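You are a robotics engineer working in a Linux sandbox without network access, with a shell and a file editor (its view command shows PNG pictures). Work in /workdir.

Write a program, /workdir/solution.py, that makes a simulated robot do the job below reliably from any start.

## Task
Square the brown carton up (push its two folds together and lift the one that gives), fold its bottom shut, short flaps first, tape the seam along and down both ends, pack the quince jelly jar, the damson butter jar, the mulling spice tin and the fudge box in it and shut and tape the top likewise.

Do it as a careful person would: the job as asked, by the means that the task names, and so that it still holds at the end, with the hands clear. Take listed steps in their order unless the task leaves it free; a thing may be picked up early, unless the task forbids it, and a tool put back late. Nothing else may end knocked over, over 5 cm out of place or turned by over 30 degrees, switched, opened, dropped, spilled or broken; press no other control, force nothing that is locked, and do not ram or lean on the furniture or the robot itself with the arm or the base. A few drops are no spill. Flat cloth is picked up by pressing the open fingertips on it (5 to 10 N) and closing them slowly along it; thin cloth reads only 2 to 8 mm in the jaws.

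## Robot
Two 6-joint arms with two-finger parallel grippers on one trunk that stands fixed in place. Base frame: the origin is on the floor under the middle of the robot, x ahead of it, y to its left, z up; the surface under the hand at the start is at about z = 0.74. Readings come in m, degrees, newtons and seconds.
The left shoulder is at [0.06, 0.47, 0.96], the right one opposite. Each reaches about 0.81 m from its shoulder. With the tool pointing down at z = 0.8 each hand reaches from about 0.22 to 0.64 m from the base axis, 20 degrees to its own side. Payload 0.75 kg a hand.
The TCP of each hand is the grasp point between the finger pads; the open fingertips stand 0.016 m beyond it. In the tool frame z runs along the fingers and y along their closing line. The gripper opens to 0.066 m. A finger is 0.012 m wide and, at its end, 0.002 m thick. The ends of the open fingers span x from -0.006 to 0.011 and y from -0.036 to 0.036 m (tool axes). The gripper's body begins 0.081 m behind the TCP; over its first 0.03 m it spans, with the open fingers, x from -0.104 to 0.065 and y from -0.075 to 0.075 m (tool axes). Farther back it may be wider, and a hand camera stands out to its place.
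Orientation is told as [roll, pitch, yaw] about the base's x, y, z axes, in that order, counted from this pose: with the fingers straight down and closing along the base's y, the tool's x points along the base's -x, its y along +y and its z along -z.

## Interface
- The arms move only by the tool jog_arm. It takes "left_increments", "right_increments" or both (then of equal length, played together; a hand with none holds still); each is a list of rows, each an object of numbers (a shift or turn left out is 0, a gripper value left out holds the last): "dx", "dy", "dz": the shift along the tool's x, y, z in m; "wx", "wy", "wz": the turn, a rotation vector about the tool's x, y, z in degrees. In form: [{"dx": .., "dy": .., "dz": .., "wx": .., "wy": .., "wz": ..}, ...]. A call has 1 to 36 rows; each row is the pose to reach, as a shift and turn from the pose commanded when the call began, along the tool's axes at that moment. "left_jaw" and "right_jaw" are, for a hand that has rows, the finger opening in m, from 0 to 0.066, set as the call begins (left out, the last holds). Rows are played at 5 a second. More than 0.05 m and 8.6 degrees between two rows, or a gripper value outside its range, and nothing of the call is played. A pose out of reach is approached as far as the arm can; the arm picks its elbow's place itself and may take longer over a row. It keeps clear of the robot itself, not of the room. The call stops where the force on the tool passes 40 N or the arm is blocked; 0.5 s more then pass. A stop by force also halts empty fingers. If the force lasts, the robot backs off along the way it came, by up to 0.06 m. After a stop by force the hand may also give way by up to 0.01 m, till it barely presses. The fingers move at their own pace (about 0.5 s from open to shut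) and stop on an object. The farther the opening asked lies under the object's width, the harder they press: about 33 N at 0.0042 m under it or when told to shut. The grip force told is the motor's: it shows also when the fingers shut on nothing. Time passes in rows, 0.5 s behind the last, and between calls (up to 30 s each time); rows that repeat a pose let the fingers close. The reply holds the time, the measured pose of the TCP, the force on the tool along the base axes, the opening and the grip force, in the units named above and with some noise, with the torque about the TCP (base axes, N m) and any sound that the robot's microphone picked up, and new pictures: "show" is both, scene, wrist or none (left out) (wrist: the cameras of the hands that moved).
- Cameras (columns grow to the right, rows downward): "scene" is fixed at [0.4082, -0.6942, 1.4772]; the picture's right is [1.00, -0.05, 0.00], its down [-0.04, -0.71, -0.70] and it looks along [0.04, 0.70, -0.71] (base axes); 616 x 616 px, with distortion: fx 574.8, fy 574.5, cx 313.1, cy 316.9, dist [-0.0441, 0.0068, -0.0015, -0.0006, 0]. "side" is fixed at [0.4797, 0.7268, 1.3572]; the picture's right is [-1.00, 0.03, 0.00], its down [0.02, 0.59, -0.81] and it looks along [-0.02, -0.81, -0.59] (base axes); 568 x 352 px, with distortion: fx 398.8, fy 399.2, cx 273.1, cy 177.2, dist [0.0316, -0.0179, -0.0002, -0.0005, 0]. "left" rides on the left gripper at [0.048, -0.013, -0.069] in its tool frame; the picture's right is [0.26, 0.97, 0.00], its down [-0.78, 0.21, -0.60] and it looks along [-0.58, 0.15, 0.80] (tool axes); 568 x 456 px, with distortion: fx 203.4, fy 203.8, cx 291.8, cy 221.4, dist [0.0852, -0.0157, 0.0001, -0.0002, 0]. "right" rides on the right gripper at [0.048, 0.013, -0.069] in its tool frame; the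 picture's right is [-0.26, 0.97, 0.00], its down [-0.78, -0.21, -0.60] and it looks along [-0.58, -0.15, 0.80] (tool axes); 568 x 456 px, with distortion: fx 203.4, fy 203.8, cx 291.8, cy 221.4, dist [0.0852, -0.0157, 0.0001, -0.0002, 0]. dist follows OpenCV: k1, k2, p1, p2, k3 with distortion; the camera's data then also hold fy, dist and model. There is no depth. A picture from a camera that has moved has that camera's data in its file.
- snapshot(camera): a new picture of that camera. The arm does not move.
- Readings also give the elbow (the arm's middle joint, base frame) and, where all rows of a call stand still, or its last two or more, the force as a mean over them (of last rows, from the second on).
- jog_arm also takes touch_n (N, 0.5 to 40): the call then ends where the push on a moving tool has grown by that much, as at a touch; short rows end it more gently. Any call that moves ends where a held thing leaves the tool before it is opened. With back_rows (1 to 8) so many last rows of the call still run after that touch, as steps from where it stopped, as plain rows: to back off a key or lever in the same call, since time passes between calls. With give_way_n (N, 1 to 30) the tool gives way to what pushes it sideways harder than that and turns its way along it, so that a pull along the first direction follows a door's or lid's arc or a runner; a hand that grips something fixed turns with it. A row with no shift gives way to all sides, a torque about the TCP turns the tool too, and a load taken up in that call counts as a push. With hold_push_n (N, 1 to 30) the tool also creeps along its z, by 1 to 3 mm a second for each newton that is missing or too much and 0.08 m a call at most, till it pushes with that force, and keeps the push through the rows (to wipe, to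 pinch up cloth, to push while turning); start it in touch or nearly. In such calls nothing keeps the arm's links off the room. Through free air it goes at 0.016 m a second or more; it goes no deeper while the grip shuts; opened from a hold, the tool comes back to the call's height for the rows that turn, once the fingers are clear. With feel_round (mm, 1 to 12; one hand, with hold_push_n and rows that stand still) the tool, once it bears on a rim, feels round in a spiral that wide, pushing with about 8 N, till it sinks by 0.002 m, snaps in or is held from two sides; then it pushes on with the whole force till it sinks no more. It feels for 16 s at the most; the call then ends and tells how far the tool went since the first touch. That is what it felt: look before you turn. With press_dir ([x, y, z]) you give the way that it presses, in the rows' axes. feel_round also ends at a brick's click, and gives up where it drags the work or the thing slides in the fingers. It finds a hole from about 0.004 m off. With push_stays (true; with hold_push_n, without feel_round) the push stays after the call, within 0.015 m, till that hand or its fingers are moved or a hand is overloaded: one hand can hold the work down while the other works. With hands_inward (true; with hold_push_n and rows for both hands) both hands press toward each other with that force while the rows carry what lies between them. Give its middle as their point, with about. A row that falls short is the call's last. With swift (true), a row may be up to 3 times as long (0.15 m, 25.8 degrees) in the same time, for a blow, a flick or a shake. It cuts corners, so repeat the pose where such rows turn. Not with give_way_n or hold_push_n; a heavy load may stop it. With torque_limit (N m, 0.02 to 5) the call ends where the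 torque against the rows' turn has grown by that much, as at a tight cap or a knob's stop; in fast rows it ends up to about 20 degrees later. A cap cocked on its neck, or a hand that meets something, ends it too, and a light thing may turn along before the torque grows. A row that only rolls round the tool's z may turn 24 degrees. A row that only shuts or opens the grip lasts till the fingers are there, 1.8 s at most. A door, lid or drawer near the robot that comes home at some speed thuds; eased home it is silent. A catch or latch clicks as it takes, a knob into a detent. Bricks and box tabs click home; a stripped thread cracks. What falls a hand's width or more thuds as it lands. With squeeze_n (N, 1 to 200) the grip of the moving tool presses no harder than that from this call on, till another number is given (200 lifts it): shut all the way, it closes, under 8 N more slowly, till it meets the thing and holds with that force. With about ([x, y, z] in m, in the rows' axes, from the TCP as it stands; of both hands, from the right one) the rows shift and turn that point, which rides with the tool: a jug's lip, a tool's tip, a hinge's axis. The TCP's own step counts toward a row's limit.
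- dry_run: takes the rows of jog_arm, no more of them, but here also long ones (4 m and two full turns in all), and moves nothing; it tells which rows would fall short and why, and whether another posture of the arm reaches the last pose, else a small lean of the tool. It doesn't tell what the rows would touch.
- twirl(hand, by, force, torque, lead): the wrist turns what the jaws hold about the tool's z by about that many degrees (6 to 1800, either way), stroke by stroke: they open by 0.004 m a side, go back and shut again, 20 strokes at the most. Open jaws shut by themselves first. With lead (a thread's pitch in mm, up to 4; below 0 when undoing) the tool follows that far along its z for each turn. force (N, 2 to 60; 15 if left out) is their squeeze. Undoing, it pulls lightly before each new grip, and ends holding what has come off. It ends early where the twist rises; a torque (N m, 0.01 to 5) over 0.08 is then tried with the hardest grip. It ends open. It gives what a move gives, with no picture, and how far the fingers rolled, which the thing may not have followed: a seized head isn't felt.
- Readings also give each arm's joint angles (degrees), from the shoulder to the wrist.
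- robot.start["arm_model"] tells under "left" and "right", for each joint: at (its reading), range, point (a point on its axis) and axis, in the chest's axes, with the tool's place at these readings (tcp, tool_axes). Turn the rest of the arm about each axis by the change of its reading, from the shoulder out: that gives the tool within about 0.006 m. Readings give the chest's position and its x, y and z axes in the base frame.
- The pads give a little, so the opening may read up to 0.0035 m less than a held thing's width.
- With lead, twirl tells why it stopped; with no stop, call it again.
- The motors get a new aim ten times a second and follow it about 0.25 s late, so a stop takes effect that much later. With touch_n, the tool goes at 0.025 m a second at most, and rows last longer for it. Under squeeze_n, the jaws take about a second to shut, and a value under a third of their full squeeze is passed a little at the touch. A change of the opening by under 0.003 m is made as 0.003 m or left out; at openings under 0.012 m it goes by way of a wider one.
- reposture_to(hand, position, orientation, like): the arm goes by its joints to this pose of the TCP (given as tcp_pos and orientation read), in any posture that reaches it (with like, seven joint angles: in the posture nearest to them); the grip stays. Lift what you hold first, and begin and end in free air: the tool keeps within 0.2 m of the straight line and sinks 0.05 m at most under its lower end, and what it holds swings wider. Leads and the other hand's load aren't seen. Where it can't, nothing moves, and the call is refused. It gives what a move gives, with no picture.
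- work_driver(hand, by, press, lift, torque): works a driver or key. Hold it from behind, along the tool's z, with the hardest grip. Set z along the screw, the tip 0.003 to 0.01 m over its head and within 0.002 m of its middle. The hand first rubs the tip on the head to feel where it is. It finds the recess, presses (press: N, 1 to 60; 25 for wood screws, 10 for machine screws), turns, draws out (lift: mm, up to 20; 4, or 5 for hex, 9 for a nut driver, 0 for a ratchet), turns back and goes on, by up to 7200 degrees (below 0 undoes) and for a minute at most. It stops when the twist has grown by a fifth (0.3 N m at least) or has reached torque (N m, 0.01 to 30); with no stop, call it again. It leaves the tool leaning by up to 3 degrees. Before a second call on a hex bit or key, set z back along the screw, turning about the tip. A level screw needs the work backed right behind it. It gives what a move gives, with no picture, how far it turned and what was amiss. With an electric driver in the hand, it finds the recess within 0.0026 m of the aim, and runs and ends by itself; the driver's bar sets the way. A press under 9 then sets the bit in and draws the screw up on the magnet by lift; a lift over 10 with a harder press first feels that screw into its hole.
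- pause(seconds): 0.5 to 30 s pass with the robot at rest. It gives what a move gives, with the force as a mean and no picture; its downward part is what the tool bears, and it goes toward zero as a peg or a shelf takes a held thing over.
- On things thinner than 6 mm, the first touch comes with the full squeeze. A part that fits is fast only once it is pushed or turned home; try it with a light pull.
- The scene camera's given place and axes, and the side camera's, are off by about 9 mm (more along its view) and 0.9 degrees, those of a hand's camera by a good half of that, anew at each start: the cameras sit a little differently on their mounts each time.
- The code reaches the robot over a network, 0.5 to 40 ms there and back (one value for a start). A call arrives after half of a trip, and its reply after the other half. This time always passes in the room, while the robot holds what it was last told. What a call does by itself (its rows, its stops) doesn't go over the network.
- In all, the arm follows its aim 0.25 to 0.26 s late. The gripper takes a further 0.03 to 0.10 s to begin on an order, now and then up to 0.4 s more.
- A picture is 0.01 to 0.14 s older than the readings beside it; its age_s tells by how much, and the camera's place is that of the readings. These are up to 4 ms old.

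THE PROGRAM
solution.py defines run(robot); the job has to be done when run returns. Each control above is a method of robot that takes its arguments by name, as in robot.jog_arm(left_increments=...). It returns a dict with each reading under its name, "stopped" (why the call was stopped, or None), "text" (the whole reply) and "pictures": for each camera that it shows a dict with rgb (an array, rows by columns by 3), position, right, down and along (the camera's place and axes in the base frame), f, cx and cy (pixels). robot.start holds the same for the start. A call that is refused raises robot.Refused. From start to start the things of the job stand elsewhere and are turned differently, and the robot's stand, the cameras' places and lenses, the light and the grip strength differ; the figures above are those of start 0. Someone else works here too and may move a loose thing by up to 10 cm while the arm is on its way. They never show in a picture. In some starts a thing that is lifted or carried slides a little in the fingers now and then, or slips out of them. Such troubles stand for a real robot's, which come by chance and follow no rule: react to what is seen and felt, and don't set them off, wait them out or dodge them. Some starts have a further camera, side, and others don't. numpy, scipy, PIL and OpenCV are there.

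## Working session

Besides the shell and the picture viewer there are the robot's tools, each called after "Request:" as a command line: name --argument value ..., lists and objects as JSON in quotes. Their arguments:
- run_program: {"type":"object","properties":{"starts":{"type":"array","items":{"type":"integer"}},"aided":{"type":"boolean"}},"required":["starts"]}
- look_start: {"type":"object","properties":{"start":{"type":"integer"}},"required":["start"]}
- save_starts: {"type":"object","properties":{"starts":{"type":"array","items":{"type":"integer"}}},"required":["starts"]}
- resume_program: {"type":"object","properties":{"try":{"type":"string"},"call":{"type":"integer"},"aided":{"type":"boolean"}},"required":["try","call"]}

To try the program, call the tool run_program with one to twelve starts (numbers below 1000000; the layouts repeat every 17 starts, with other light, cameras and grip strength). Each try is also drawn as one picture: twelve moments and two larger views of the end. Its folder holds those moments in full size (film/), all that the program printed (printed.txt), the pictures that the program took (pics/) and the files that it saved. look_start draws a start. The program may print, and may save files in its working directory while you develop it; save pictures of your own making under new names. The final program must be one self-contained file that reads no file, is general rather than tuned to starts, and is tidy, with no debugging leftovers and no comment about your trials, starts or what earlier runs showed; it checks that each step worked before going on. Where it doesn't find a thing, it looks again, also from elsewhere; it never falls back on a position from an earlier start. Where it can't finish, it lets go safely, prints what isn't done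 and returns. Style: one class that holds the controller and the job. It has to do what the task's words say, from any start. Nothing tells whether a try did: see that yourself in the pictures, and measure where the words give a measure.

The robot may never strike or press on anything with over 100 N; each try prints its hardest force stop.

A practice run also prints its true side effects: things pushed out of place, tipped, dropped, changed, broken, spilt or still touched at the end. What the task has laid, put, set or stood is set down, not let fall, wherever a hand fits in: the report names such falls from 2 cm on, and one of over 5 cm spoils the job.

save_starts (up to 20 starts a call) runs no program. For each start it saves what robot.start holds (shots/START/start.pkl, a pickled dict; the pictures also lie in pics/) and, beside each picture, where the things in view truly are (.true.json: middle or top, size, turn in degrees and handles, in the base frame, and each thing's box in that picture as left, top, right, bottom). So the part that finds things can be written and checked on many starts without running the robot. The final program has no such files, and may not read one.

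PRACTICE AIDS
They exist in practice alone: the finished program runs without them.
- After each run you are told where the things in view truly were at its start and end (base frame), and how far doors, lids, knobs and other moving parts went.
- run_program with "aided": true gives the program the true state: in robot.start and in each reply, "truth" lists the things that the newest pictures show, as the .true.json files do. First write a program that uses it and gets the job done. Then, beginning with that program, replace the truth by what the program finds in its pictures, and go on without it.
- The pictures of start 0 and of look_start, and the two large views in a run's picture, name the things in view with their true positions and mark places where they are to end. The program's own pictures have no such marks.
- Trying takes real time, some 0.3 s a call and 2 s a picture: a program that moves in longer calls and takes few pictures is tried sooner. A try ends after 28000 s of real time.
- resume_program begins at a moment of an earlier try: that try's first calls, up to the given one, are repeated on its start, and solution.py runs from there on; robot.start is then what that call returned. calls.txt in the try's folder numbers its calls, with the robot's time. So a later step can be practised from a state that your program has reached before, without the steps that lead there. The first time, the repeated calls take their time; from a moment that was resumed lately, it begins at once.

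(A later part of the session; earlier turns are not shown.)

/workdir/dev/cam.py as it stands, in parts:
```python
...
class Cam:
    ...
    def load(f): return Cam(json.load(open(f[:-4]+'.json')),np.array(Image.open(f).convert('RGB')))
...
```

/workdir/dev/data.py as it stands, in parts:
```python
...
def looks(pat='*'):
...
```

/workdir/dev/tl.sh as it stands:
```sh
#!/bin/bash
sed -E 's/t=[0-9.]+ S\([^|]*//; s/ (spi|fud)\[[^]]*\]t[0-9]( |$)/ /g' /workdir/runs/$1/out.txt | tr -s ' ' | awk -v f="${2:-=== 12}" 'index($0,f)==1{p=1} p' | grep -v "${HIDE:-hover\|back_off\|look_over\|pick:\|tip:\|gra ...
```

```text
truly, parts that move: brown carton front bottom flap turns from 90 (shut) to 0 (open) degrees: 0 at the start, -5.7 to 90.3 on the way, 88.4 at the end; brown carton left bottom flap turns from 90 (shut) to 0 (open) degrees: 0 at the start, 0 to 104.8 on the way, 89.8 at the end; brown carton back bottom flap turns from 90 (shut) to 0 (open) degrees: 0 at the start, -2.1 to 90.3 on the way, 90.1 at the end; brown carton left wall turns from 90 (shut) to 0 (open) degrees: 2 at the start, 2 to 135 on the way, 88.2 at the end; brown carton back wall turns from 90 (shut) to 0 (open) degrees: 178 at the start, 45 to 178 on the way, 91.8 at the end; brown carton right bottom flap turns from 90 (shut) to 0 (open) degrees: -0 at the start, -0 to 107 on the way, 89.8 at the end; brown carton right wall turns from 90 (shut) to 0 (open) degrees: 2 at the start, 2 to 135 on the way, 88.2 at the end; brown carton front top flap turns from 90 (shut) to 0 (open) degrees: 0 at the start, -115.2 to 4.9 on the way, -56.8 at the end

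start 604: the program ran to its end; ended at 600 s after 539 calls; force stops 0; side effects: none; picture: runs/089_start604/film.png
truly, at the start (base frame, m): brown carton middle [0.37, -0.19, 0.742], turned -90.0 degrees; quince jelly jar middle [0.327, 0.146, 0.784], turned 99.0 degrees; brown carton inside top [0.325, -0.19, 0.818], turned -90.0 degrees; damson butter jar middle [0.322, 0.236, 0.784], turned 99.0 degrees; mulling spice tin middle [0.427, 0.152, 0.773], turned 85.0 degrees; fudge box middle [0.422, 0.242, 0.766], turned 96.0 degrees; brown carton left bottom flap middle [0.285, -0.155, 0.748], turned to 0.0 degrees (shut 90.0, open 0.0); brown carton front bottom flap middle [0.281, -0.19, 0.742], turned to 0.0 degrees (shut 90.0, open 0.0); brown carton left wall middle [0.37, -0.155, 0.748], turned to 2.0 degrees (shut 90.0, open 0.0); preserves board middle [0.375, 0.194, 0.744], turned 93.0 degrees; brown carton left top flap middle [0.455, -0.155, 0.748], turned to 0.0 degrees (shut 90.0, open 0.0); brown carton back bottom flap middle [0.281, -0.34, 0.751], turned to 0.0 degrees (shut 90.0, open 0.0); brown carton front top flap middle [0.459, -0.19, 0.742], turned to 0.0 degrees (shut 90.0, open 0.0); brown carton back wall middle [0.37, -0.34, 0.751], turned to 178.0 degrees (shut 90.0, open 0.0); brown carton right bottom flap middle [0.285, -0.375, 0.744], turned to -0.0 degrees (shut 90.0, open 0.0); brown carton right wall middle [0.37, -0.375, 0.744], turned to 2.0 degrees (shut 90.0, open 0.0)
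truly, at the end (base frame, m): brown carton middle [0.346, -0.125, 0.792], turned 179.0 degrees; quince jelly jar middle [0.342, -0.019, 0.78], turned -97.0 degrees; brown carton inside top [0.347, -0.049, 0.748], turned 179.0 degrees; damson butter jar middle [0.282, -0.05, 0.783], turned -39.0 degrees; mulling spice tin middle [0.34, -0.082, 0.769], turned 37.0 degrees; fudge box middle [0.41, -0.067, 0.765], turned 0.0 degrees; brown carton back top flap middle [0.348, 0.059, 0.865], turned to -54.4 degrees (shut 90.0, open 0.0); brown carton front top flap middle [0.345, -0.157, 0.865], turned to -55.0 degrees (shut 90.0, open 0.0); brown carton left top flap middle [0.459, -0.05, 0.877], turned to 0.0 degrees (shut 90.0, open 0.0); brown carton back wall middle [0.348, 0.028, 0.792], turned to 90.1 degrees (shut 90.0, open 0.0); brown carton right top flap middle [0.235, -0.047, 0.877], turned to -0.0 degrees (shut 90.0, open 0.0); brown carton left wall middle [0.459, -0.05, 0.792], turned to 89.9 degrees (shut 90.0, open 0.0); brown carton right wall middle [0.235, -0.047, 0.792], turned to 89.9 degrees (shut 90.0, open 0.0); preserves board middle [0.375, 0.194, 0.744], turned 93.0 degrees; brown carton back bottom flap middle [0.347, -0.01, 0.742], turned to 90.2 degrees (shut 90.0, open 0.0); brown carton front bottom flap middle [0.346, -0.087, 0.742], turned to 90.2 degrees (shut 90.0, open 0.0)
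truly, parts that move: brown carton left bottom flap turns from 90 (shut) to 0 (open) degrees: 0 at the start, 0 to 105 on the way, 89.9 at the end; brown carton front bottom flap turns from 90 (shut) to 0 (open) degrees: 0 at the start, -5.5 to 90.3 on the way, 90.2 at the end; brown carton left wall turns from 90 (shut) to 0 (open) degrees: 2 at the start, 2 to 135 on the way, 89.9 at the end; brown carton left top flap turns from 90 (shut) to 0 (open) degrees: 0 at the start, 0 to 0 on the way, 0 at the end; brown carton back bottom flap turns from 90 (shut) to 0 (open) degrees: 0 at the start, -1.5 to 90.3 on the way, 90.2 at the end; brown carton front top flap turns from 90 (shut) to 0 (open) degrees: 0 at the start, -110.3 to 5.1 on the way, -55 at the end; brown carton back wall turns from 90 (shut) to 0 (open) degrees: 178 at the start, 45 to 178 on the way, 90.1 at the end; brown carton right bottom flap turns from 90 (shut) to 0 (open) degrees: -0 at the start, -0 to 108.1 on the way, 89.9 at the end

start 605: the program ran to its end; ended at 768 s after 664 calls; force stops 0; side effects: none; picture: runs/089_start605/film.png
truly, at the start (base frame, m): brown carton middle [0.37, -0.24, 0.742], turned -90.0 degrees; quince jelly jar middle [0.421, 0.183, 0.784], turned -115.0 degrees; brown carton inside top [0.325, -0.24, 0.818], turned -90.0 degrees; damson butter jar middle [0.375, 0.106, 0.784], turned -115.0 degrees; mulling spice tin middle [0.335, 0.234, 0.773], turned -129.0 degrees; fudge box middle [0.289, 0.157, 0.766], turned -118.0 degrees; preserves board middle [0.355, 0.17, 0.744], turned -121.0 degrees; brown carton left wall middle [0.37, -0.205, 0.748], turned to 2.0 degrees (shut 90.0, open 0.0); brown carton left bottom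 flap middle [0.285, -0.205, 0.748], turned to 0.0 degrees (shut 90.0, open 0.0); brown carton front bottom flap middle [0.281, -0.24, 0.742], turned to 0.0 degrees (shut 90.0, open 0.0); brown carton left top flap middle [0.455, -0.205, 0.748], turned to 0.0 degrees (shut 90.0, open 0.0); brown carton front top flap middle [0.459, -0.24, 0.742], turned to 0.0 degrees (shut 90.0, open 0.0); brown carton back wall middle [0.37, -0.39, 0.751], turned to 178.0 degrees (shut 90.0, open 0.0); brown carton back bottom flap middle [0.281, -0.39, 0.751], turned to 0.0 degrees (shut 90.0, open 0.0); brown carton back top flap middle [0.459, -0.39, 0.751], turned to 0.0 degrees (shut 90.0, open 0.0); brown carton right wall middle [0.37, -0.425, 0.744], turned to 2.0 degrees (shut 90.0, open 0.0)
truly, at the end (base frame, m): brown carton middle [0.337, -0.138, 0.796], turned 180.0 degrees; quince jelly jar middle [0.337, -0.035, 0.781], turned -138.0 degrees; brown carton inside top [0.338, -0.063, 0.75], turned 180.0 degrees; damson butter jar middle [0.275, -0.056, 0.785], turned -148.0 degrees; mulling spice tin middle [0.336, -0.097, 0.77], turned -180.0 degrees; fudge box middle [0.401, -0.075, 0.768], turned 177.0 degrees; brown carton back top flap middle [0.339, 0.047, 0.867], turned to -50.1 degrees (shut 90.0, open 0.0); brown carton front top flap middle [0.337, -0.168, 0.869], turned to -56.0 degrees (shut 90.0, open 0.0); brown carton left top flap middle [0.45, -0.06, 0.879], turned to 0.0 degrees (shut 90.0, open 0.0); brown carton back wall middle [0.338, 0.015, 0.792], turned to 90.1 degrees (shut 90.0, open 0.0); brown carton right top flap middle [0.226, -0.059, 0.879], turned to -0.0 degrees (shut 90.0, open 0.0); preserves board middle [0.356, 0.17, 0.744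], turned -121.0 degrees; brown carton left wall middle [0.45, -0.062, 0.794], turned to 89.9 degrees (shut 90.0, open 0.0); brown carton right wall middle [0.226, -0.061, 0.794], turned to 89.9 degrees (shut 90.0, open 0.0); brown carton back bottom flap middle [0.338, -0.024, 0.743], turned to 90.1 degrees (shut 90.0, open 0.0); brown carton front bottom flap middle [0.338, -0.102, 0.744], turned to 88.4 degrees (shut 90.0, open 0.0)
truly, parts that move: brown carton left wall turns from 90 (shut) to 0 (open) degrees: 2 at the start, 2 to 135 on the way, 89.9 at the end; brown carton left bottom flap turns from 90 (shut) to 0 (open) degrees: 0 at the start, 0 to 107.1 on the way, 89.8 at the end; brown carton front bottom flap turns from 90 (shut) to 0 (open) degrees: 0 at the start, -6.1 to 90.3 on the way, 88.4 at the end; brown carton left top flap turns from 90 (shut) to 0 (open) degrees: 0 at the start, 0 to 0 on the way, 0 at the end; brown carton front top flap turns from 90 (shut) to 0 (open) degrees: 0 at the start, -112.7 to 6.3 on the way, -56 at the end; brown carton back wall turns from 90 (shut) to 0 (open) degrees: 178 at the start, 45 to 178 on the way, 90.1 at the end; brown carton back bottom flap turns from 90 (shut) to 0 (open) degrees: 0 at the start, -1.5 to 90.3 on the way, 90.1 at the end; brown carton back top flap turns from 90 (shut) to 0 (open) degrees: 0 at the start, -102.2 to 1.8 on the way, -50.1 at the end

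start 606: the program ran to its end; ended at 675 s after 614 calls; force stops 0; side effects: none; picture: runs/089_start606/film.png
truly, at the start (base frame, m): brown carton middle [0.42, -0.04, 0.742], turned -90.0 degrees; quince jelly jar middle [0.421, 0.304, 0.784], turned 176.0 degrees; brown carton inside top [0.375, -0.04, 0.818], turned -90.0 degrees; damson butter jar middle [0.333, 0.32, 0.784], turned 176.0 degrees; mulling spice tin middle [0.439, 0.402, 0.773], turned 162.0 degrees; fudge box middle [0.351, 0.418, 0.766], turned 173.0 degrees; brown carton left bottom flap middle [0.335, -0.005, 0.748], turned to 0.0 degrees (shut 90.0, open 0.0); brown carton front bottom flap middle [0.331, -0.04, 0.742], turned to 0.0 degrees (shut 90.0, open 0.0); brown carton left wall middle [0.42, -0.005, 0.748], turned to 2.0 degrees (shut 90.0, open 0.0); brown carton back bottom flap middle [0.331, -0.19, 0.751], turned to 0.0 degrees (shut 90.0, open 0.0); brown carton back wall middle [0.42, -0.19, 0.751], turned to 178.0 degrees (shut 90.0, open 0.0); brown carton left top flap middle [0.505, -0.005, 0.748], turned to 0.0 degrees (shut 90.0, open 0.0); brown carton front top flap middle [0.509, -0.04, 0.742], turned to 0.0 degrees (shut 90.0, open 0.0); brown carton right bottom flap middle [0.335, -0.225, 0.744], turned to -0.0 degrees (shut 90.0, open 0.0); brown carton right wall middle [0.42, -0.225, 0.744], turned to 2.0 degrees (shut 90.0, open 0.0); brown carton back top flap middle [0.509, -0.19, 0.751], turned to 0.0 degrees (shut 90.0, open 0.0)
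truly, at the end (base frame, m): brown carton middle [0.344, -0.125, 0.795], turned -180.0 degrees; quince jelly jar middle [0.338, -0.016, 0.78], turned 124.0 degrees; brown carton inside top [0.343, -0.049, 0.749], turned -180.0 degrees; damson butter jar middle [0.278, -0.046, 0.784], turned 25.0 degrees; mulling spice tin middle [0.34, -0.081, 0.769], turned 81.0 degrees; fudge box middle [0.404, -0.066, 0.767], turned 178.0 degrees; brown carton back top flap middle [0.341, 0.062, 0.863], turned to -57.3 degrees (shut 90.0, open 0.0); brown carton front top flap middle [0.344, -0.155, 0.868], turned to -55.2 degrees (shut 90.0, open 0.0); brown carton left top flap middle [0.454, -0.046, 0.878], turned to 0.0 degrees (shut 90.0, open 0.0); brown carton back wall middle [0.341, 0.029, 0.792], turned to 90.5 degrees (shut 90.0, open 0.0); brown carton right top flap middle [0.231, -0.048, 0.878], turned to -0.0 degrees (shut 90.0, open 0.0); brown carton left wall middle [0.454, -0.047, 0.794], turned to 89.5 degrees (shut 90.0, open 0.0); brown carton right wall middle [0.231, -0.049, 0.794], turned to 89.5 degrees (shut 90.0, open 0.0); brown carton back bottom flap middle [0.342, -0.01, 0.742], turned to 90.2 degrees (shut 90.0, open 0.0); brown carton front bottom flap middle [0.343, -0.088, 0.743], turned to 89.1 degrees (shut 90.0, open 0.0); red tape gun middle [0.45, -0.382, 0.769], turned -6.0 degrees
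truly, parts that move: brown carton left bottom flap turns from 90 (shut) to 0 (open) degrees: 0 at the start, 0 to 105.1 on the way, 89.9 at the end; brown carton front bottom flap turns from 90 (shut) to 0 (open) degrees: 0 at the start, -5.4 to 90.3 on the way, 89.1 at the end; brown carton left wall turns from 90 (shut) to 0 (open) degrees: 2 at the start, 2 to 135 on the way, 89.5 at the end; brown carton back bottom flap turns from 90 (shut) to 0 (open) degrees: 0 at the start, -1.5 to 90.3 on the way, 90.2 at the end; brown carton back wall turns from 90 (shut) to 0 (open) degrees: 178 at the start, 45 to 178 on the way, 90.5 at the end; brown carton left top flap turns from 90 (shut) to 0 (open) degrees: 0 at the start, 0 to 0 on the way, 0 at the end; brown carton front top flap turns from 90 (shut) to 0 (open) degrees: 0 at the start, -111.2 to 5.4 on the way, -55.2 at the end; brown carton right bottom flap turns from 90 (shut) to 0 (open) degrees: -0 at the start, -0 to 107.6 on the way, 89.9 at the end

start 608: the program ran to its end; ended at 603 s after 529 calls; force stops 0; side effects: quince jar broken; picture: runs/089_start608/film.png
truly, at the start (base frame, m): brown carton middle [0.37, -0.24, 0.742], turned -90.0 degrees; quince jelly jar middle [0.508, 0.187, 0.784], turned -89.0 degrees; brown carton inside top [0.325, -0.24, 0.818], turned -90.0 degrees; damson butter jar middle [0.5, 0.097, 0.784], turned -89.0 degrees; mulling spice tin middle [0.409, 0.196, 0.773], turned -103.0 degrees; fudge box middle [0.401, 0.106, 0.766], turned -92.0 degrees; brown carton back top flap middle [0.459, -0.39, 0.751], turned to 0.0 degrees (shut 90.0, open 0.0); brown carton back wall middle [0.37, -0.39, 0.751], turned to 178.0 degrees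 (shut 90.0, open 0.0); brown carton front top flap middle [0.459, -0.24, 0.742], turned to 0.0 degrees (shut 90.0, open 0.0); brown carton left top flap middle [0.455, -0.205, 0.748], turned to 0.0 degrees (shut 90.0, open 0.0); carton leaflet middle [0.636, -0.181, 0.873], turned -89.0 degrees; brown carton back bottom flap middle [0.281, -0.39, 0.751], turned to 0.0 degrees (shut 90.0, open 0.0); brown carton left wall middle [0.37, -0.205, 0.748], turned to 2.0 degrees (shut 90.0, open 0.0); brown carton front bottom flap middle [0.281, -0.24, 0.742], turned to 0.0 degrees (shut 90.0, open 0.0); preserves board middle [0.454, 0.146, 0.744], turned -95.0 degrees; brown carton left bottom flap middle [0.285, -0.205, 0.748], turned to 0.0 degrees (shut 90.0, open 0.0)
truly, at the end (base frame, m): brown carton middle [0.345, -0.297, 0.792], turned 180.0 degrees; brown carton inside top [0.346, -0.22, 0.749], turned 180.0 degrees; damson butter jar middle [0.277, -0.215, 0.784], turned 131.0 degrees; mulling spice tin middle [0.342, -0.254, 0.768], turned -155.0 degrees; fudge box middle [0.408, -0.234, 0.766], turned 178.0 degrees; brown carton front top flap middle [0.345, -0.33, 0.863], turned to -56.9 degrees (shut 90.0, open 0.0); brown carton left top flap middle [0.457, -0.222, 0.878], turned to -0.0 degrees (shut 90.0, open 0.0); brown carton right top flap middle [0.233, -0.221, 0.878], turned to -0.0 degrees (shut 90.0, open 0.0); brown carton left wall middle [0.457, -0.221, 0.793], turned to 89.4 degrees (shut 90.0, open 0.0); brown carton front bottom flap middle [0.345, -0.258, 0.742], turned to 89.2 degrees (shut 90.0, open 0.0); brown carton right wall middle [0.233, -0.22, 0.793], turned to 89.4 degrees (shut 90.0, open 0.0); brown carton back top flap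 middle [0.345, -0.114, 0.868], turned to -53.8 degrees (shut 90.0, open 0.0); brown carton left bottom flap middle [0.419, -0.221, 0.747], turned to 89.8 degrees (shut 90.0, open 0.0); brown carton right bottom flap middle [0.271, -0.219, 0.747], turned to 89.8 degrees (shut 90.0, open 0.0); brown carton back wall middle [0.345, -0.144, 0.794], turned to 90.6 degrees (shut 90.0, open 0.0); brown carton back bottom flap middle [0.345, -0.181, 0.743], turned to 90.1 degrees (shut 90.0, open 0.0)
truly, parts that move: brown carton back top flap turns from 90 (shut) to 0 (open) degrees: 0 at the start, -108.8 to 1.9 on the way, -53.8 at the end; brown carton back wall turns from 90 (shut) to 0 (open) degrees: 178 at the start, 45 to 178 on the way, 90.6 at the end; brown carton front top flap turns from 90 (shut) to 0 (open) degrees: 0 at the start, -114.1 to 3.4 on the way, -56.9 at the end; brown carton left top flap turns from 90 (shut) to 0 (open) degrees: 0 at the start, 0 to 0 on the way, -0 at the end; brown carton back bottom flap turns from 90 (shut) to 0 (open) degrees: 0 at the start, 0 to 90.3 on the way, 90.1 at the end; brown carton left wall turns from 90 (shut) to 0 (open) degrees: 2 at the start, 2 to 135 on the way, 89.4 at the end; brown carton front bottom flap turns from 90 (shut) to 0 (open) degrees: 0 at the start, -6.1 to 90.3 on the way, 89.2 at the end; brown carton left bottom flap turns from 90 (shut) to 0 (open) degrees: 0 at the start, 0 to 104.8 on the way, 89.8 at the end
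Trying again, as the fallen quince jar is not to be seen
Trying again, as a place is out of the left arm's reach

start 610: the program ran to its end; ended at 697 s after 628 calls; force stops 0; side effects: none; picture: runs/089_start610/film.png
truly, at the start (base frame, m): brown carton middle [0.37, -0.09, 0.742], turned -90.0 degrees; quince jelly jar middle [0.442, 0.271, 0.784], turned 91.0 degrees; brown carton inside top [0.325, -0.09, 0.818], turned -90.0 degrees; damson butter jar middle [0.45, 0.36, 0.784], turned 91.0 degrees; mulling spice tin middle [0.542, 0.262, 0.773], turned 77.0 degrees; fudge box middle [0.55, 0.351, 0.766], turned 88.0 degrees; brown carton left wall middle [0.37, -0.055, 0.748], turned to 2.0 degrees (shut 90.0, open 0.0); brown carton left bottom flap middle [0.285, -0.055, 0.748], turned to 0.0 degrees (shut 90.0, open 0.0); brown carton front bottom flap middle [0.281, -0.09, 0.742], turned to 0.0 degrees (shut 90.0, open 0.0); brown carton left top flap middle [0.455, -0.055, 0.748], turned to 0.0 degrees (shut 90.0, open 0.0); brown carton front top flap middle [0.459, -0.09, 0.742], turned to 0.0 degrees (shut 90.0, open 0.0); brown carton back wall middle [0.37, -0.24, 0.751], turned to 178.0 degrees (shut 90.0, open 0.0); brown carton back bottom flap middle [0.281, -0.24, 0.751], turned to 0.0 degrees (shut 90.0, open 0.0); brown carton back top flap middle [0.459, -0.24, 0.751], turned to 0.0 degrees (shut 90.0, open 0.0); preserves board middle [0.496, 0.311, 0.744], turned 85.0 degrees; carton leaflet middle [0.7, -0.033, 0.873], turned -72.0 degrees
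truly, at the end (base frame, m): brown carton middle [0.342, -0.13, 0.793], turned 180.0 degrees; quince jelly jar middle [0.336, -0.024, 0.78], turned 44.0 degrees; brown carton inside top [0.342, -0.054, 0.748], turned 180.0 degrees; damson butter jar middle [0.273, -0.051, 0.784], turned 47.0 degrees; mulling spice tin middle [0.337, -0.088, 0.769], turned 10.0 degrees; fudge box middle [0.404, -0.073, 0.766], turned 0.0 degrees; brown carton back top flap middle [0.339, 0.055, 0.866], turned to -53.5 degrees (shut 90.0, open 0.0); brown carton front top flap middle [0.342, -0.161, 0.866], turned to -54.4 degrees (shut 90.0, open 0.0); brown carton left top flap middle [0.452, -0.053, 0.878], turned to 0.0 degrees (shut 90.0, open 0.0); brown carton back wall middle [0.339, 0.024, 0.792], turned to 91.1 degrees (shut 90.0, open 0.0); brown carton right top flap middle [0.229, -0.053, 0.878], turned to -0.0 degrees (shut 90.0, open 0.0); brown carton left wall middle [0.452, -0.053, 0.793], turned to 88.9 degrees (shut 90.0, open 0.0); brown carton right wall middle [0.229, -0.053, 0.793], turned to 88.9 degrees (shut 90.0, open 0.0); brown carton back bottom flap middle [0.339, -0.015, 0.742], turned to 90.2 degrees (shut 90.0, open 0.0); brown carton front bottom flap middle [0.342, -0.092, 0.742], turned to 89.7 degrees (shut 90.0, open 0.0); brown carton left bottom flap middle [0.414, -0.054, 0.746], turned to 89.9 degrees (shut 90.0, open 0.0)
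truly, parts that move: brown carton left wall turns from 90 (shut) to 0 (open) degrees: 2 at the start, 2 to 135 on the way, 88.9 at the end; brown carton left bottom flap turns from 90 (shut) to 0 (open) degrees: 0 at the start, 0 to 106.2 on the way, 89.9 at the end; brown carton front bottom flap turns from 90 (shut) to 0 (open) degrees: 0 at the start, -5.5 to 90.3 on the way, 89.7 at the end; brown carton left top flap turns from 90 (shut) to 0 (open) degrees: 0 at the start, 0 to 0 on the way, 0 at the end; brown carton front top flap turns from 90 (shut) to 0 (open) degrees: 0 at the start, -109.2 to 5.3 on the way, -54.4 at the end; brown carton back wall turns from 90 (shut) to 0 (open) degrees: 178 at the start, 45 to 178 on the way, 91.1 at the end; brown carton back bottom flap turns from 90 (shut) to 0 (open) degrees: 0 at the start, -0.9 to 90.3 on the way, 90.2 at the end; brown carton back top flap turns from 90 (shut) to 0 (open) degrees: 0 at the start, -108 to 2.1 on the way, -53.5 at the end

start 611: the program ran to its end; ended at 673 s after 618 calls; force stops 0; side effects: none; picture: runs/089_start611/film.png
truly, at the start (base frame, m): brown carton middle [0.37, -0.19, 0.742], turned -90.0 degrees; quince jelly jar middle [0.45, 0.175, 0.784], turned -84.0 degrees; brown carton inside top [0.325, -0.19, 0.818], turned -90.0 degrees; damson butter jar middle [0.45, 0.085, 0.784], turned -84.0 degrees; mulling spice tin middle [0.35, 0.175, 0.773], turned -98.0 degrees; fudge box middle [0.35, 0.085, 0.766], turned -87.0 degrees; brown carton left wall middle [0.37, -0.155, 0.748], turned to 2.0 degrees (shut 90.0, open 0.0); brown carton left bottom flap middle [0.285, -0.155, 0.748], turned to 0.0 degrees (shut 90.0,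 open 0.0); brown carton left top flap middle [0.455, -0.155, 0.748], turned to 0.0 degrees (shut 90.0, open 0.0); brown carton front bottom flap middle [0.281, -0.19, 0.742], turned to 0.0 degrees (shut 90.0, open 0.0); brown carton front top flap middle [0.459, -0.19, 0.742], turned to 0.0 degrees (shut 90.0, open 0.0); brown carton back wall middle [0.37, -0.34, 0.751], turned to 178.0 degrees (shut 90.0, open 0.0); brown carton back bottom flap middle [0.281, -0.34, 0.751], turned to 0.0 degrees (shut 90.0, open 0.0); brown carton back top flap middle [0.459, -0.34, 0.751], turned to 0.0 degrees (shut 90.0, open 0.0); brown carton right wall middle [0.37, -0.375, 0.744], turned to 2.0 degrees (shut 90.0, open 0.0); preserves board middle [0.4, 0.13, 0.744], turned -90.0 degrees
truly, at the end (base frame, m): brown carton middle [0.353, -0.124, 0.792], turned 180.0 degrees; quince jelly jar middle [0.349, -0.018, 0.78], turned -137.0 degrees; damson butter jar middle [0.288, -0.045, 0.783], turned 40.0 degrees; mulling spice tin middle [0.348, -0.084, 0.769], turned -143.0 degrees; fudge box middle [0.415, -0.065, 0.765], turned 180.0 degrees; brown carton back top flap middle [0.353, 0.061, 0.865], turned to -54.7 degrees (shut 90.0, open 0.0); brown carton front top flap middle [0.353, -0.156, 0.865], turned to -55.2 degrees (shut 90.0, open 0.0); brown carton left top flap middle [0.465, -0.048, 0.877], turned to 0.0 degrees (shut 90.0, open 0.0); brown carton back wall middle [0.353, 0.029, 0.792], turned to 90.2 degrees (shut 90.0, open 0.0); brown carton right top flap middle [0.241, -0.047, 0.877], turned to -0.0 degrees (shut 90.0, open 0.0); preserves board middle [0.4, 0.13, 0.744], turned -90.0 degrees; brown carton left wall middle [0.465, -0.048, 0.792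], turned to 89.8 degrees (shut 90.0, open 0.0); brown carton right wall middle [0.241, -0.047, 0.792], turned to 89.8 degrees (shut 90.0, open 0.0); brown carton back bottom flap middle [0.353, -0.009, 0.742], turned to 90.1 degrees (shut 90.0, open 0.0); brown carton front bottom flap middle [0.353, -0.086, 0.742], turned to 90.1 degrees (shut 90.0, open 0.0); brown carton left bottom flap middle [0.427, -0.048, 0.746], turned to 89.8 degrees (shut 90.0, open 0.0)
truly, parts that move: brown carton left wall turns from 90 (shut) to 0 (open) degrees: 2 at the start, 2 to 135 on the way, 89.8 at the end; brown carton left bottom flap turns from 90 (shut) to 0 (open) degrees: 0 at the start, 0 to 104.7 on the way, 89.8 at the end; brown carton left top flap turns from 90 (shut) to 0 (open) degrees: 0 at the start, 0 to 0 on the way, 0 at the end; brown carton front bottom flap turns from 90 (shut) to 0 (open) degrees: 0 at the start, -5.3 to 90.3 on the way, 90.1 at the end; brown carton front top flap turns from 90 (shut) to 0 (open) degrees: 0 at the start, -111.4 to 5 on the way, -55.2 at the end; brown carton back wall turns from 90 (shut) to 0 (open) degrees: 178 at the start, 45 to 178 on the way, 90.2 at the end; brown carton back bottom flap turns from 90 (shut) to 0 (open) degrees: 0 at the start, -1.5 to 90.3 on the way, 90.1 at the end; brown carton back top flap turns from 90 (shut) to 0 (open) degrees: 0 at the start, -109.9 to 2.2 on the way, -54.7 at the end
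Trying again, as the damson jar slipped out of the fingers

start 612: the program ran to its end; ended at 487 s after 429 calls; force stops 0; side effects: none; picture: runs/089_start612/film.png
truly, at the start (base frame, m): quince jelly jar middle [0.616, 0.315, 0.784], turned -86.0 degrees; brown carton inside top [0.425, -0.14, 0.818], turned -90.0 degrees; damson butter jar middle [0.614, 0.225, 0.784], turned -86.0 degrees; mulling spice tin middle [0.516, 0.318, 0.773], turned -100.0 degrees; fudge box middle [0.514, 0.228, 0.766], turned -89.0 degrees; brown carton left bottom flap middle [0.385, -0.105, 0.748], turned to 0.0 degrees (shut 90.0, open 0.0); brown carton front bottom flap middle [0.381, -0.14, 0.742], turned to 0.0 degrees (shut 90.0, open 0.0); brown carton left wall middle [0.47, -0.105, 0.748], turned to 2.0 degrees (shut 90.0, open 0.0); brown carton back bottom flap middle [0.381, -0.29, 0.751], turned to 0.0 degrees (shut 90.0, open 0.0); brown carton right bottom flap middle [0.385, -0.325, 0.744], turned to -0.0 degrees (shut 90.0, open 0.0); brown carton back wall middle [0.47, -0.29, 0.751], turned to 178.0 degrees (shut 90.0, open 0.0); brown carton left top flap middle [0.555, -0.105, 0.748], turned to 0.0 degrees (shut 90.0, open 0.0)
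truly, at the end (base frame, m): brown carton middle [0.372, -0.114, 0.795], turned -180.0 degrees; quince jelly jar middle [0.364, -0.005, 0.78], turned -161.0 degrees; damson butter jar middle [0.304, -0.035, 0.784], turned 118.0 degrees; mulling spice tin middle [0.364, -0.071, 0.769], turned -171.0 degrees; fudge box middle [0.432, -0.05, 0.767], turned -179.0 degrees; brown carton back top flap middle [0.37, 0.071, 0.866], turned to -51.9 degrees (shut 90.0, open 0.0); brown carton front top flap middle [0.372, -0.145, 0.867], turned to -56.1 degrees (shut 90.0, open 0.0); brown carton left top flap middle [0.483, -0.036, 0.878], turned to 0.0 degrees (shut 90.0, open 0.0); brown carton back wall middle [0.37, 0.039, 0.792], turned to 90.5 degrees (shut 90.0, open 0.0); brown carton right top flap middle [0.259, -0.037, 0.878], turned to -0.0 degrees (shut 90.0, open 0.0); brown carton left wall middle [0.483, -0.037, 0.793], turned to 89.5 degrees (shut 90.0, open 0.0); brown carton right wall middle [0.259, -0.038, 0.793], turned to 89.5 degrees (shut 90.0, open 0.0); brown carton back bottom flap middle [0.37, 0.0, 0.742], turned to 90.2 degrees (shut 90.0, open 0.0); brown carton front bottom flap middle [0.372, -0.077, 0.743], turned to 89.1 degrees (shut 90.0, open 0.0); brown carton left bottom flap middle [0.445, -0.038, 0.747], turned to 89.9 degrees (shut 90.0, open 0.0); brown carton right bottom flap middle [0.297, -0.038, 0.747], turned to 89.9 degrees (shut 90.0, open 0.0)
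truly, parts that move: brown carton left bottom flap turns from 90 (shut) to 0 (open) degrees: 0 at the start, 0 to 105.3 on the way, 89.9 at the end; brown carton front bottom flap turns from 90 (shut) to 0 (open) degrees: 0 at the start, -5.2 to 90.3 on the way, 89.1 at the end; brown carton left wall turns from 90 (shut) to 0 (open) degrees: 2 at the start, 2 to 135 on the way, 89.5 at the end; brown carton back bottom flap turns from 90 (shut) to 0 (open) degrees: 0 at the start, -1.5 to 90.3 on the way, 90.2 at the end; brown carton right bottom flap turns from 90 (shut) to 0 (open) degrees: -0 at the start, -0 to 108.4 on the way, 89.9 at the end; brown carton back wall turns from 90 (shut) to 0 (open) degrees: 178 at the start, 45 to 178 on the way, 90.5 at the end; brown carton left top flap turns from 90 (shut) to 0 (open) degrees: 0 at the start, 0 to 0 on the way, 0 at the end; brown carton right wall turns from 90 (shut) to 0 (open) degrees: 2 at the start, 2 to 135 on the way, 89.5 at the end
Trying again, as a place is out of the left arm's reach
Trying again, as a place is out of the left arm's reach
Trying again, as a place is out of the left arm's reach
Trying again, as a place is out of the left arm's reach
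```

```bash
cd /workdir/runs; for r in 089_start*; do echo "== $r"; grep -h "jar#\|BAD\|RETRY\|stood\|FAILED\|refine.* fal" $r/out.txt | tr -s ' ' | sed -E 's/ refine#[0-9]+ fal\[[^]]*\]ERR/ r/; s/TRUE//; s/ stood .* (\[[^]]*\]) \[.*\] /stood \1 /' | awk '/^ r\[/{printf "%s;",$0; p=1; next} {if(p) print ""; p=0; print}' | cut -c1-135; done
```

```text
== 089_start601
 jar#55 qui[262 183]ERR[-88 -28] y0 0.80 fal[352 215]ERR[2 4]9 y0 1.07  [0.35, 0.211, 0.775] 90 171.0
 jar#55 dam[262 185]ERR[-2 0] y0 1.50 fal[352 215]ERR[88 30]-7 y0 0.76  [0.264, 0.185, 0.784] 0 -173.0
 r[-1 -3]0 1.34; r[-1 -3]0 1.34; r[-1 -3]0 1.31;
 RETRY the fallen quince jar slipped out of the fingers
 jar#67 qui[325 234]ERR[-24 23] y0 0.38 fal[349 216]ERR[0 5]-3 y348 1.09  [0.349, 0.211, 0.775] 90 171.0
 r[ 0 -2]0 1.31; r[-1 -2]0 1.35; r[-1 -3]0 1.33;
stood [0.307, 0.232, 0.784] 0 
 RETRY the quince jar slipped out of the fingers
 jar#77 qui[300 233]ERR[-3 1] y0 1.23 fal[350 73]ERR[ 47 -159]-44 y288 0.52  [0.303, 0.232, 0.784] 0 -28.0
 jar#83 qui[302 265]ERR[-22 30] y0 0.51 fal[324 239]ERR[0 4]5 y348 1.06  [0.324, 0.235, 0.775] 90 -17.0
 r[-1 -3]-1 1.23; r[-2 -2]-1 1.16; r[-2 -4]-1 1.19;
stood [0.306, 0.232, 0.784] 0 
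 jar#93 qui[302 275]ERR[-1 12] y0 0.47 fal[306 269]ERR[3 6]-2 y300 1.05  [0.303, 0.263, 0.775] 90 122.0
 r[4 8]-5 1.22; r[2 5]-2 1.13; r[4 6]-2 1.19;
stood [0.306, 0.234, 0.784] 0 
== 089_start602
 jar#59 dam[502 207]ERR[-32 -7] y0 0.55 fal[532 215]ERR[-2 1]-18 y336 1.06  [0.534, 0.214, 0.773] 77 -6.0
 r[-3 -7]-10 0.96; r[-3 -9]-9 0.98; r[ -3 -10]-9 0.91;
stood [0.507, 0.323, 0.784] 0 
 jar#70 dam[547 314]ERR[-6 3] y0 1.72 fal[573 314]ERR[20 3]-54 y288 0.61  [0.553, 0.311, 0.784] 0 -18.0
 jar#76 dam[531 351]ERR[-32 6] y0 0.83 fal[563 345]ERR[0 0]-6 y216 1.25  [0.563, 0.345, 0.775] 90 42.0
 r[ 1 -2]-2 1.33; r[ 2 -3]0 1.25; r[ 3 -3]-2 1.19;
stood [0.508, 0.325, 0.784] 0 
 jar#86 dam[402 291]ERR[-23 30] y0 0.64 fal[424 261]ERR[-1 0]-9 y180 1.02  [0.425, 0.261, 0.775] 112 -171.0
 r[ 5 -16]10 0.94; r[ 1 -15]3 0.79; r[ -4 -17]-3 0.84;
stood [0.509, 0.326, 0.784] 180 BAD
== 089_start603
 jar#65 dam[446 218]ERR[-6 14] y0 0.74 fal[456 208]ERR[4 4]2 y336 1.18  [0.452, 0.204, 0.775] 90 -26.0
 r[-1 -5]0 1.12; r[-1 -4]0 1.12; r[ 0 -6]2 1.07;
stood [0.464, 0.202, 0.784] 0 
 jar#75 dam[471 189]ERR[-33 -8] y0 1.07 fal[507 201]ERR[3 4]0 y336 1.43  [0.504, 0.197, 0.775] 90 156.0
 r[-1 -5]2 1.31; r[-1 -5]2 1.24; r[-2 -5]0 1.13;
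stood [0.462, 0.202, 0.784] 0 
 jar#85 dam[399 198]ERR[-18 -13] y0 0.59 fal[417 214]ERR[0 3]4 y0 1.29  [0.417, 0.211, 0.775] 90 176.0
 r[-1 -5]-0 1.15; r[-1 -5]-0 1.17; r[-1 -5]-0 1.03;
stood [0.463, 0.204, 0.784] 0 
 jar#95 dam[416 137]ERR[-28 13] y0 0.54 fal[448 121]ERR[ 4 -3]-5 y204 1.10  [0.444, 0.124, 0.775] 90 -151.0
 r[ 1 -2]-2 1.22; r[ 3 -3]-2 1.06; r[ 3 -4]-2 1.09;
stood [0.468, 0.204, 0.784] 0 
== 089_start604
 jar#57 qui[399 191]ERR[ 1 -2] y0 1.23 fal[397 193]ERR[-1 0]25 y276 0.74  [0.398, 0.193, 0.784] 0 71.0
 jar#57 dam[323 235]ERR[ 1 -1] y0 1.79 fal[345 241]ERR[23 5]-3 y96 0.74  [0.322, 0.236, 0.784] 0 99.0
 jar#63 qui[349 163]ERR[ 1 -1] y0 1.27 fal[329 243]ERR[-19 79]43 y36 0.68  [0.348, 0.164, 0.784] 0 -7.0
 jar#63 dam[323 235]ERR[ 1 -1] y0 1.84 fal[341 241]ERR[19 5]-3 y96 0.77  [0.322, 0.236, 0.784] 0 99.0
 jar#69 qui[407 170]ERR[ 1 -2] y0 1.18 fal[341 240]ERR[-65 68]-48 y96 0.66  [0.406, 0.172, 0.784] 0 -36.0
 jar#69 dam[323 234]ERR[ 1 -2] y0 1.81 fal[341 240]ERR[19 4]-3 y96 0.77  [0.322, 0.236, 0.784] 0 99.0
 jar#75 qui[396 144]ERR[1 0] y0 1.38 fal[334 248]ERR[-61 104]75 y24 0.66  [0.395, 0.144, 0.784] 0 -51.0
 jar#75 dam[322 234]ERR[ 0 -2] y0 1.86 fal[340 240]ERR[18 4]-3 y96 0.79  [0.322, 0.236, 0.784] 0 99.0
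== 089_start605
 jar#64 dam[428 140]ERR[-50 2] y0 0.85 fal[474 148]ERR[-4 10]-1 y336 1.27  [0.478, 0.138, 0.767] 90 157.0
 r[-4 7]-2 1.53; r[-4 7]-2 1.44; r[-5 7]-2 1.31;
stood [0.356, 0.164, 0.784] 0 
 jar#75 dam[261 77]ERR[-13 29] y0 0.73 fal[271 53]ERR[-3 5]-5 y144 0.85  [0.274, 0.048, 0.767] 90 -31.0
 r[-6 3]2 1.27; r[-7 2]2 1.20; r[-7 4]2 1.08;
stood [0.361, 0.164, 0.784] 0 
 jar#86 dam[340 198]ERR[-30 -7] y0 0.96 fal[370 216]ERR[ 0 11]6 y348 1.38  [0.37, 0.205, 0.775] 90 162.0
 r[-4 5]-2 1.52; r[-5 4]-2 1.45; r[-5 4]-2 1.32;
stood [0.356, 0.165, 0.784] 0 
 jar#96 dam[382 156]ERR[-5 6] y0 1.61 fal[406 158]ERR[19 8]-60 y288 0.68  [0.387, 0.15, 0.784] 0 -12.0
== 089_start606
 jar#53 qui[330 318]ERR[-82 -81] y0 0.99 fal[414 404]ERR[2 5]5 y348 1.07  [0.412, 0.399, 0.775] 90 163.0
 jar#53 dam[329 320]ERR[-4 0] y0 1.75 fal[421 392]ERR[88 72]76 y252 0.90  [0.333, 0.32, 0.784] 0 176.0
 r[-3 4]-4 1.23; r[0 3]4 1.14; r[-2 4]-1 1.20;
stood [0.39, 0.361, 0.784] 0 
 jar#69 qui[375 384]ERR[-25 5] y0 0.34 fal[401 378]ERR[ 1 -1]3 y192 1.08  [0.4, 0.379, 0.775] 90 9.0
 r[-3 -5]3 1.16; r[-4 -2]2 1.15; r[-1 -3]-3 1.16;
stood [0.392, 0.361, 0.784] 0 
 jar#79 qui[351 321]ERR[-4 0] y0 1.26 fal[331 331]ERR[-24 10]23 y252 0.43  [0.355, 0.321, 0.784] 0 49.0
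 jar#85 qui[369 400]ERR[-14 5] y0 0.53 fal[385 400]ERR[2 5]-3 y312 0.91  [0.383, 0.395, 0.775] 90 -45.0
 r[-1 1]3 1.01; r[-1 2]0 1.03; r[-2 3]-2 1.04;
stood [0.393, 0.361, 0.784] 0 
== 089_start608
 jar#64 qui[456 169]ERR[ 1 -1] y0 1.30 fal[408 -33]ERR[ -47 -203]-59 y180 0.71  [0.455, 0.17, 0.784] 0 59.0
 jar#64 dam[502 95]ERR[ 2 -2] y0 1.18 fal[408 -33]ERR[ -92 -130]89 y180 0.58  [0.5, 0.097, 0.784] 0 -89.0
 jar#70 qui[405 159]ERR[ 3 -3] y0 1.32 fal[345 109]ERR[-57 -53]-73 y180 0.71  [0.402, 0.162, 0.784] 0 73.0
 jar#70 dam[503 95]ERR[ 3 -2] y0 1.21 fal[499 97]ERR[-1 0]-31 y60 0.59  [0.5, 0.097, 0.784] 0 -89.0
 jar#76 qui[502 94]ERR[-8673 -1682] y0 0.77 fal[320 110]ERR[-8855 -1666]-36 y180 0.78  [9.175, 1.776, -59.986] 67 36.0
 jar#76 dam[501 95]ERR[ 1 -2] y0 1.29 fal[419 -57]ERR[ -81 -154]-7 y264 0.64  [0.5, 0.097, 0.784] 0 -89.0
 refine#86 fal[360 -34] 0.41
 refine#87 fal[331 106] 0.54
 RETRY the fallen quince jar is not to be seen
 jar#90 qui[479 11] y0 0.71 fal[343 -65] y180 0.52  None None None
 RETRY a place is out of the left arm's reach
=== FAILED ~~~~~~~^^^^^^^^^^^^^^^^^^^^^^^^^^^^^^^^^^^^^^^^^^^^^^^^^^^^^^^^^^^^^^^^^^^^^^^^^^^
== 089_start610
 jar#60 dam[446 320]ERR[-44 23] y0 1.08 fal[484 304]ERR[-6 7]5 y60 0.91  [0.49, 0.297, 0.775] 90 55.0
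 r[2 0]-1 1.32; r[1 0]-1 1.16; r[1 1]0 1.24;
stood [0.495, 0.307, 0.784] 0 
 jar#70 dam[507 286]ERR[-36 -7] y0 0.60 fal[543 296]ERR[0 3]6 y348 1.27  [0.543, 0.293, 0.775] 90 162.0
 r[-1 -1]4 1.33; r[-1 -1]4 1.30; r[-1 -1]4 1.22;
stood [0.494, 0.307, 0.784] 0 
 jar#80 dam[313 443]ERR[ 13 -24] y0 0.51 fal[355 487]ERR[55 20]-13 y108 0.85  [0.3, 0.467, 0.767] 90 -59.0
 r[0 2]0 1.09; r[ 4 -1]0 0.99; r[0 2]-7 0.85;
stood [0.496, 0.309, 0.784] 0 
 jar#90 dam[454 341]ERR[-3 -1] y0 1.70 fal[460 347]ERR[3 5]31 y60 0.73  [0.457, 0.342, 0.784] 0 -151.0
== 089_start611
 see#8 ag[25 72 30 -8] 0.5s [ 377 -111] A-21 sk-5 fl[0 0 5 0] ERR[-10 2 1 8][ 0 -1 5 -1] BAD
 jar#62 dam[396 98]ERR[-1 -1] y0 1.69 fal[414 98]ERR[17 -1]-27 y84 0.75  [0.397, 0.099, 0.784] 0 -69.0
 jar#68 dam[299 83]ERR[-17 -13] y0 0.73 fal[317 97]ERR[1 1]6 y0 1.29  [0.316, 0.096, 0.775] 90 174.0
 r[-2 -4]-2 1.27; r[ 0 -4]2 1.04; r[-1 -5]-2 1.01;
stood [0.393, 0.132, 0.784] 0 
 RETRY the damson jar slipped out of the fingers
 jar#79 dam[389 132]ERR[-2 1] y0 1.77 fal[411 130]ERR[20 -1]39 y84 0.74  [0.391, 0.131, 0.784] 0 45.0
 jar#85 dam[426 154]ERR[-43 25] y0 0.58 fal[472 128]ERR[ 3 -1]-11 y12 0.85  [0.469, 0.129, 0.775] 90 23.0
 r[ 2 -6]-0 1.01; r[ 1 -5]-0 0.95; r[ 2 -6]-0 0.99;
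stood [0.395, 0.133, 0.784] 0 
== 089_start612
 RETRY a place is out of the left arm's reach
 jar#60 dam[611 226]ERR[-3 1] y0 1.68 fal[633 232]ERR[19 7]14 y288 0.63  [0.614, 0.225, 0.784] 0 -86.0
 RETRY a place is out of the left arm's reach
 jar#63 dam[611 226]ERR[-3 1] y0 1.68 fal[631 226]ERR[17 1]2 y276 0.64  [0.614, 0.225, 0.784] 0 -86.0
 RETRY a place is out of the left arm's reach
 jar#66 dam[611 226]ERR[-3 1] y0 1.68 fal[631 230]ERR[17 5]14 y288 0.64  [0.614, 0.225, 0.784] 0 -86.0
 RETRY a place is out of the left arm's reach
 jar#69 dam[611 226]ERR[-3 1] y0 1.67 fal[631 228]ERR[17 3]2 y276 0.65  [0.614, 0.225, 0.784] 0 -86.0
```

```bash
cd /workdir/runs; HIDE="zzz" ../dev/tl.sh 089_start602 "=== 12" | awk '/jar#86/{p=1} p' | cut -c1-150 | head -48; cat > ../dev/lkv.py <<'E'
"lkv.py run looks...: left pictures of looks"
import sys,pickle,glob,numpy as np
from PIL import Image
d='/workdir/runs/'+sys.argv[1]; L=pickle.load(open(d+'/looks.pkl','rb'))
idx={}
for f in glob.glob(d+'/pics/*_left.png'): idx[int(np.array(Image.open(f).convert('RGB')).sum())]=f
tiles=[np.array(Image.open(idx[L[int(k)]['pics']['left']['sum']]).convert('RGB'))[:330,60:500] for k in sys.argv[2:]]
while len(tiles)%3: tiles.append(tiles[0]*0)
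Image.fromarray(np.vstack([np.hstack(tiles[i:i+3]) for i in range(0,len(tiles),3)])).save('/tmp/m.png')
E
python3 ../dev/lkv.py 089_start602 84 85 87 88 89 91
```

```text
 jar#86 dam[402 291]ERR[-23 30] y0 0.64 fal[424 261]ERR[-1 0]-9 y180 1.02 TRUE [0.425, 0.261, 0.775] 112 -171.0
 goods#86 fal[424 261]ERR[-1 0]-9 1.02
 grasp fallen damson jar -90 0.0 room 20
[555] hover:1776 |l e=[-2 2 -2] F=[-12 7 -2] w=66 dam[425 261 775]t112
 refine#87 fal[430 245]ERR[ 5 -16]10 0.94
 grasp fallen damson jar -70 0.0 room 20
[559] hover:1776 |l e=[-1 1 -2] F=[-13 8 -2] w=66 dam[425 261 775]t112
[560] pick:1784 |l e=[-2 1 -1] F=[ 3 -2 5] w=66 dam[425 261 775]t112
 refine#88 fal[426 246]ERR[ 1 -15]3 0.79
[562] pick:1784 |l e=[-1 1 -1] F=[ 4 -1 4] w=66 dam[425 261 775]t112
 refine#89 fal[421 244]ERR[ -4 -17]-3 0.84
[564] pick:1786 |l e=[ 0 1 -1] F=[ 4 -1 6] w=66 dam[426 261 774]t112
[565] pick:1787 |l e=[-1 2 -1] F=[-1 1 6] w=66 dam[426 261 774]t112
[566] pick:1787 |l e=[-2 2 -2] F=[0 1 5] w=66 dam[425 261 774]t112
[567] pick:1787 |l e=[-2 2 -2] F=[ 1 -1 4] w=66 dam[425 261 774]t112
[568] pick:1787 |l e=[-2 2 -2] F=[-2 3 5] w=66 dam[425 261 774]t112
[569] pick:1787 |l e=[-2 2 -3] F=[0 1 4] w=66 dam[425 261 774]t112
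[570] pick:1787 |l e=[-2 2 -2] F=[0 1 5] w=66 dam[425 261 774]t112
[571] pick:1789 |l e=[-1 2 -2] F=[-4 4 5] w=49 dam[418 259 775]t112
[572] pick:1790 |l e=[-1 0 -7] F=[ 0 1 -10] w=49 dam[419 258 916]t112
[573] put:1823 |l e=[-3 1 -4] F=[-14 3 -1] w=49 dam[507 338 873]t112
[574] put:1824 |l e=[-1 2 -3] F=[ 4 -1 4] w=49 dam[509 339 787]t112
[575] put:1826 |l e=[-2 2 -4] F=[-1 -1 3] w=49 dam[508 339 783]t112
[576] put:1826 |l e=[-1 3 -1] F=[ 1 2 10] w=49 dam[509 340 782]t111
[577] put:1826 |l e=[-1 3 3] F=[ 2 0 15] w=49 dam[509 340 782]t110
[578] put:1827 |l e=[ 0 2 -2] F=[ 3 -2 4] w=66 dam[508 351 775]t90
[579] stand_jar_up:1836 |l e=[ 1 3 -2] F=[-10 -2 5] w=66 dam[508 351 775]t90
[580] stand_jar_up:1837 |l e=[ 1 2 -2] F=[-10 -1 2] w=46 dam[511 352 775]t90
[581] stand_jar_up:1838 |l e=[-2 3 -7] F=[ -2 -1 -10] w=46 dam[508 353 862]t90
[582] put:1823 |l e=[-1 3 -6] F=[ 4 0 -9] w=46 dam[509 327 905]t177
[583] put:1824 |l e=[-3 2 -5] F=[-2 1 2] w=46 dam[506 326 819]t178
[584] put:1826 |l e=[-3 2 -5] F=[-4 1 4] w=46 dam[506 326 816]t178
[585] put:1826 |l e=[-4 2 -6] F=[-5 1 2] w=46 dam[506 326 811]t178
[586] put:1826 |l e=[-5 2 -7] F=[-12 1 3] w=46 dam[505 326 806]t178
[587] put:1826 |l e=[-5 2 -7] F=[-12 2 4] w=46 dam[505 326 802]t178
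[588] put:1826 |l e=[-4 2 -5] F=[-8 1 3] w=46 dam[506 326 799]t178
[589] put:1826 |l e=[-3 2 -5] F=[-11 1 4] w=46 dam[507 326 796]t178
[590] put:1826 |l e=[-3 2 -5] F=[-12 1 4] w=46 dam[507 326 792]t178
[591] put:1826 |l e=[-1 2 -1] F=[-15 4 8] w=46 dam[508 326 791]t177
[592] put:1827 |l e=[ 1 1 -1] F=[-11 1 8] w=66 dam[509 326 784]t180
[593] stand_jar_up:1841 |l e=[-1 4 -5] F=[-1 0 -7] w=66 dam[509 326 784]t180
 stood damson jar [0.509, 0.326, 0.784] [0.748, 0.82] 180 BAD
 grasp damson jar -18 0.0 room 20
[597] hover:1776 |l e=[-1 2 -3] F=[16 -4 2] w=66 dam[509 326 784]t180
 refine#91 dam[503 328]ERR[-6 2] 1.78
 grasp damson jar -18 0.0 room 20
[601] hover:1776 |l e=[-2 1 -2] F=[15 -5 0] w=66 dam[509 326 784]t180
[602] pick:1784 |l e=[-1 3 0] F=[ 2 -1 6] w=66 dam[509 326 784]t180
```

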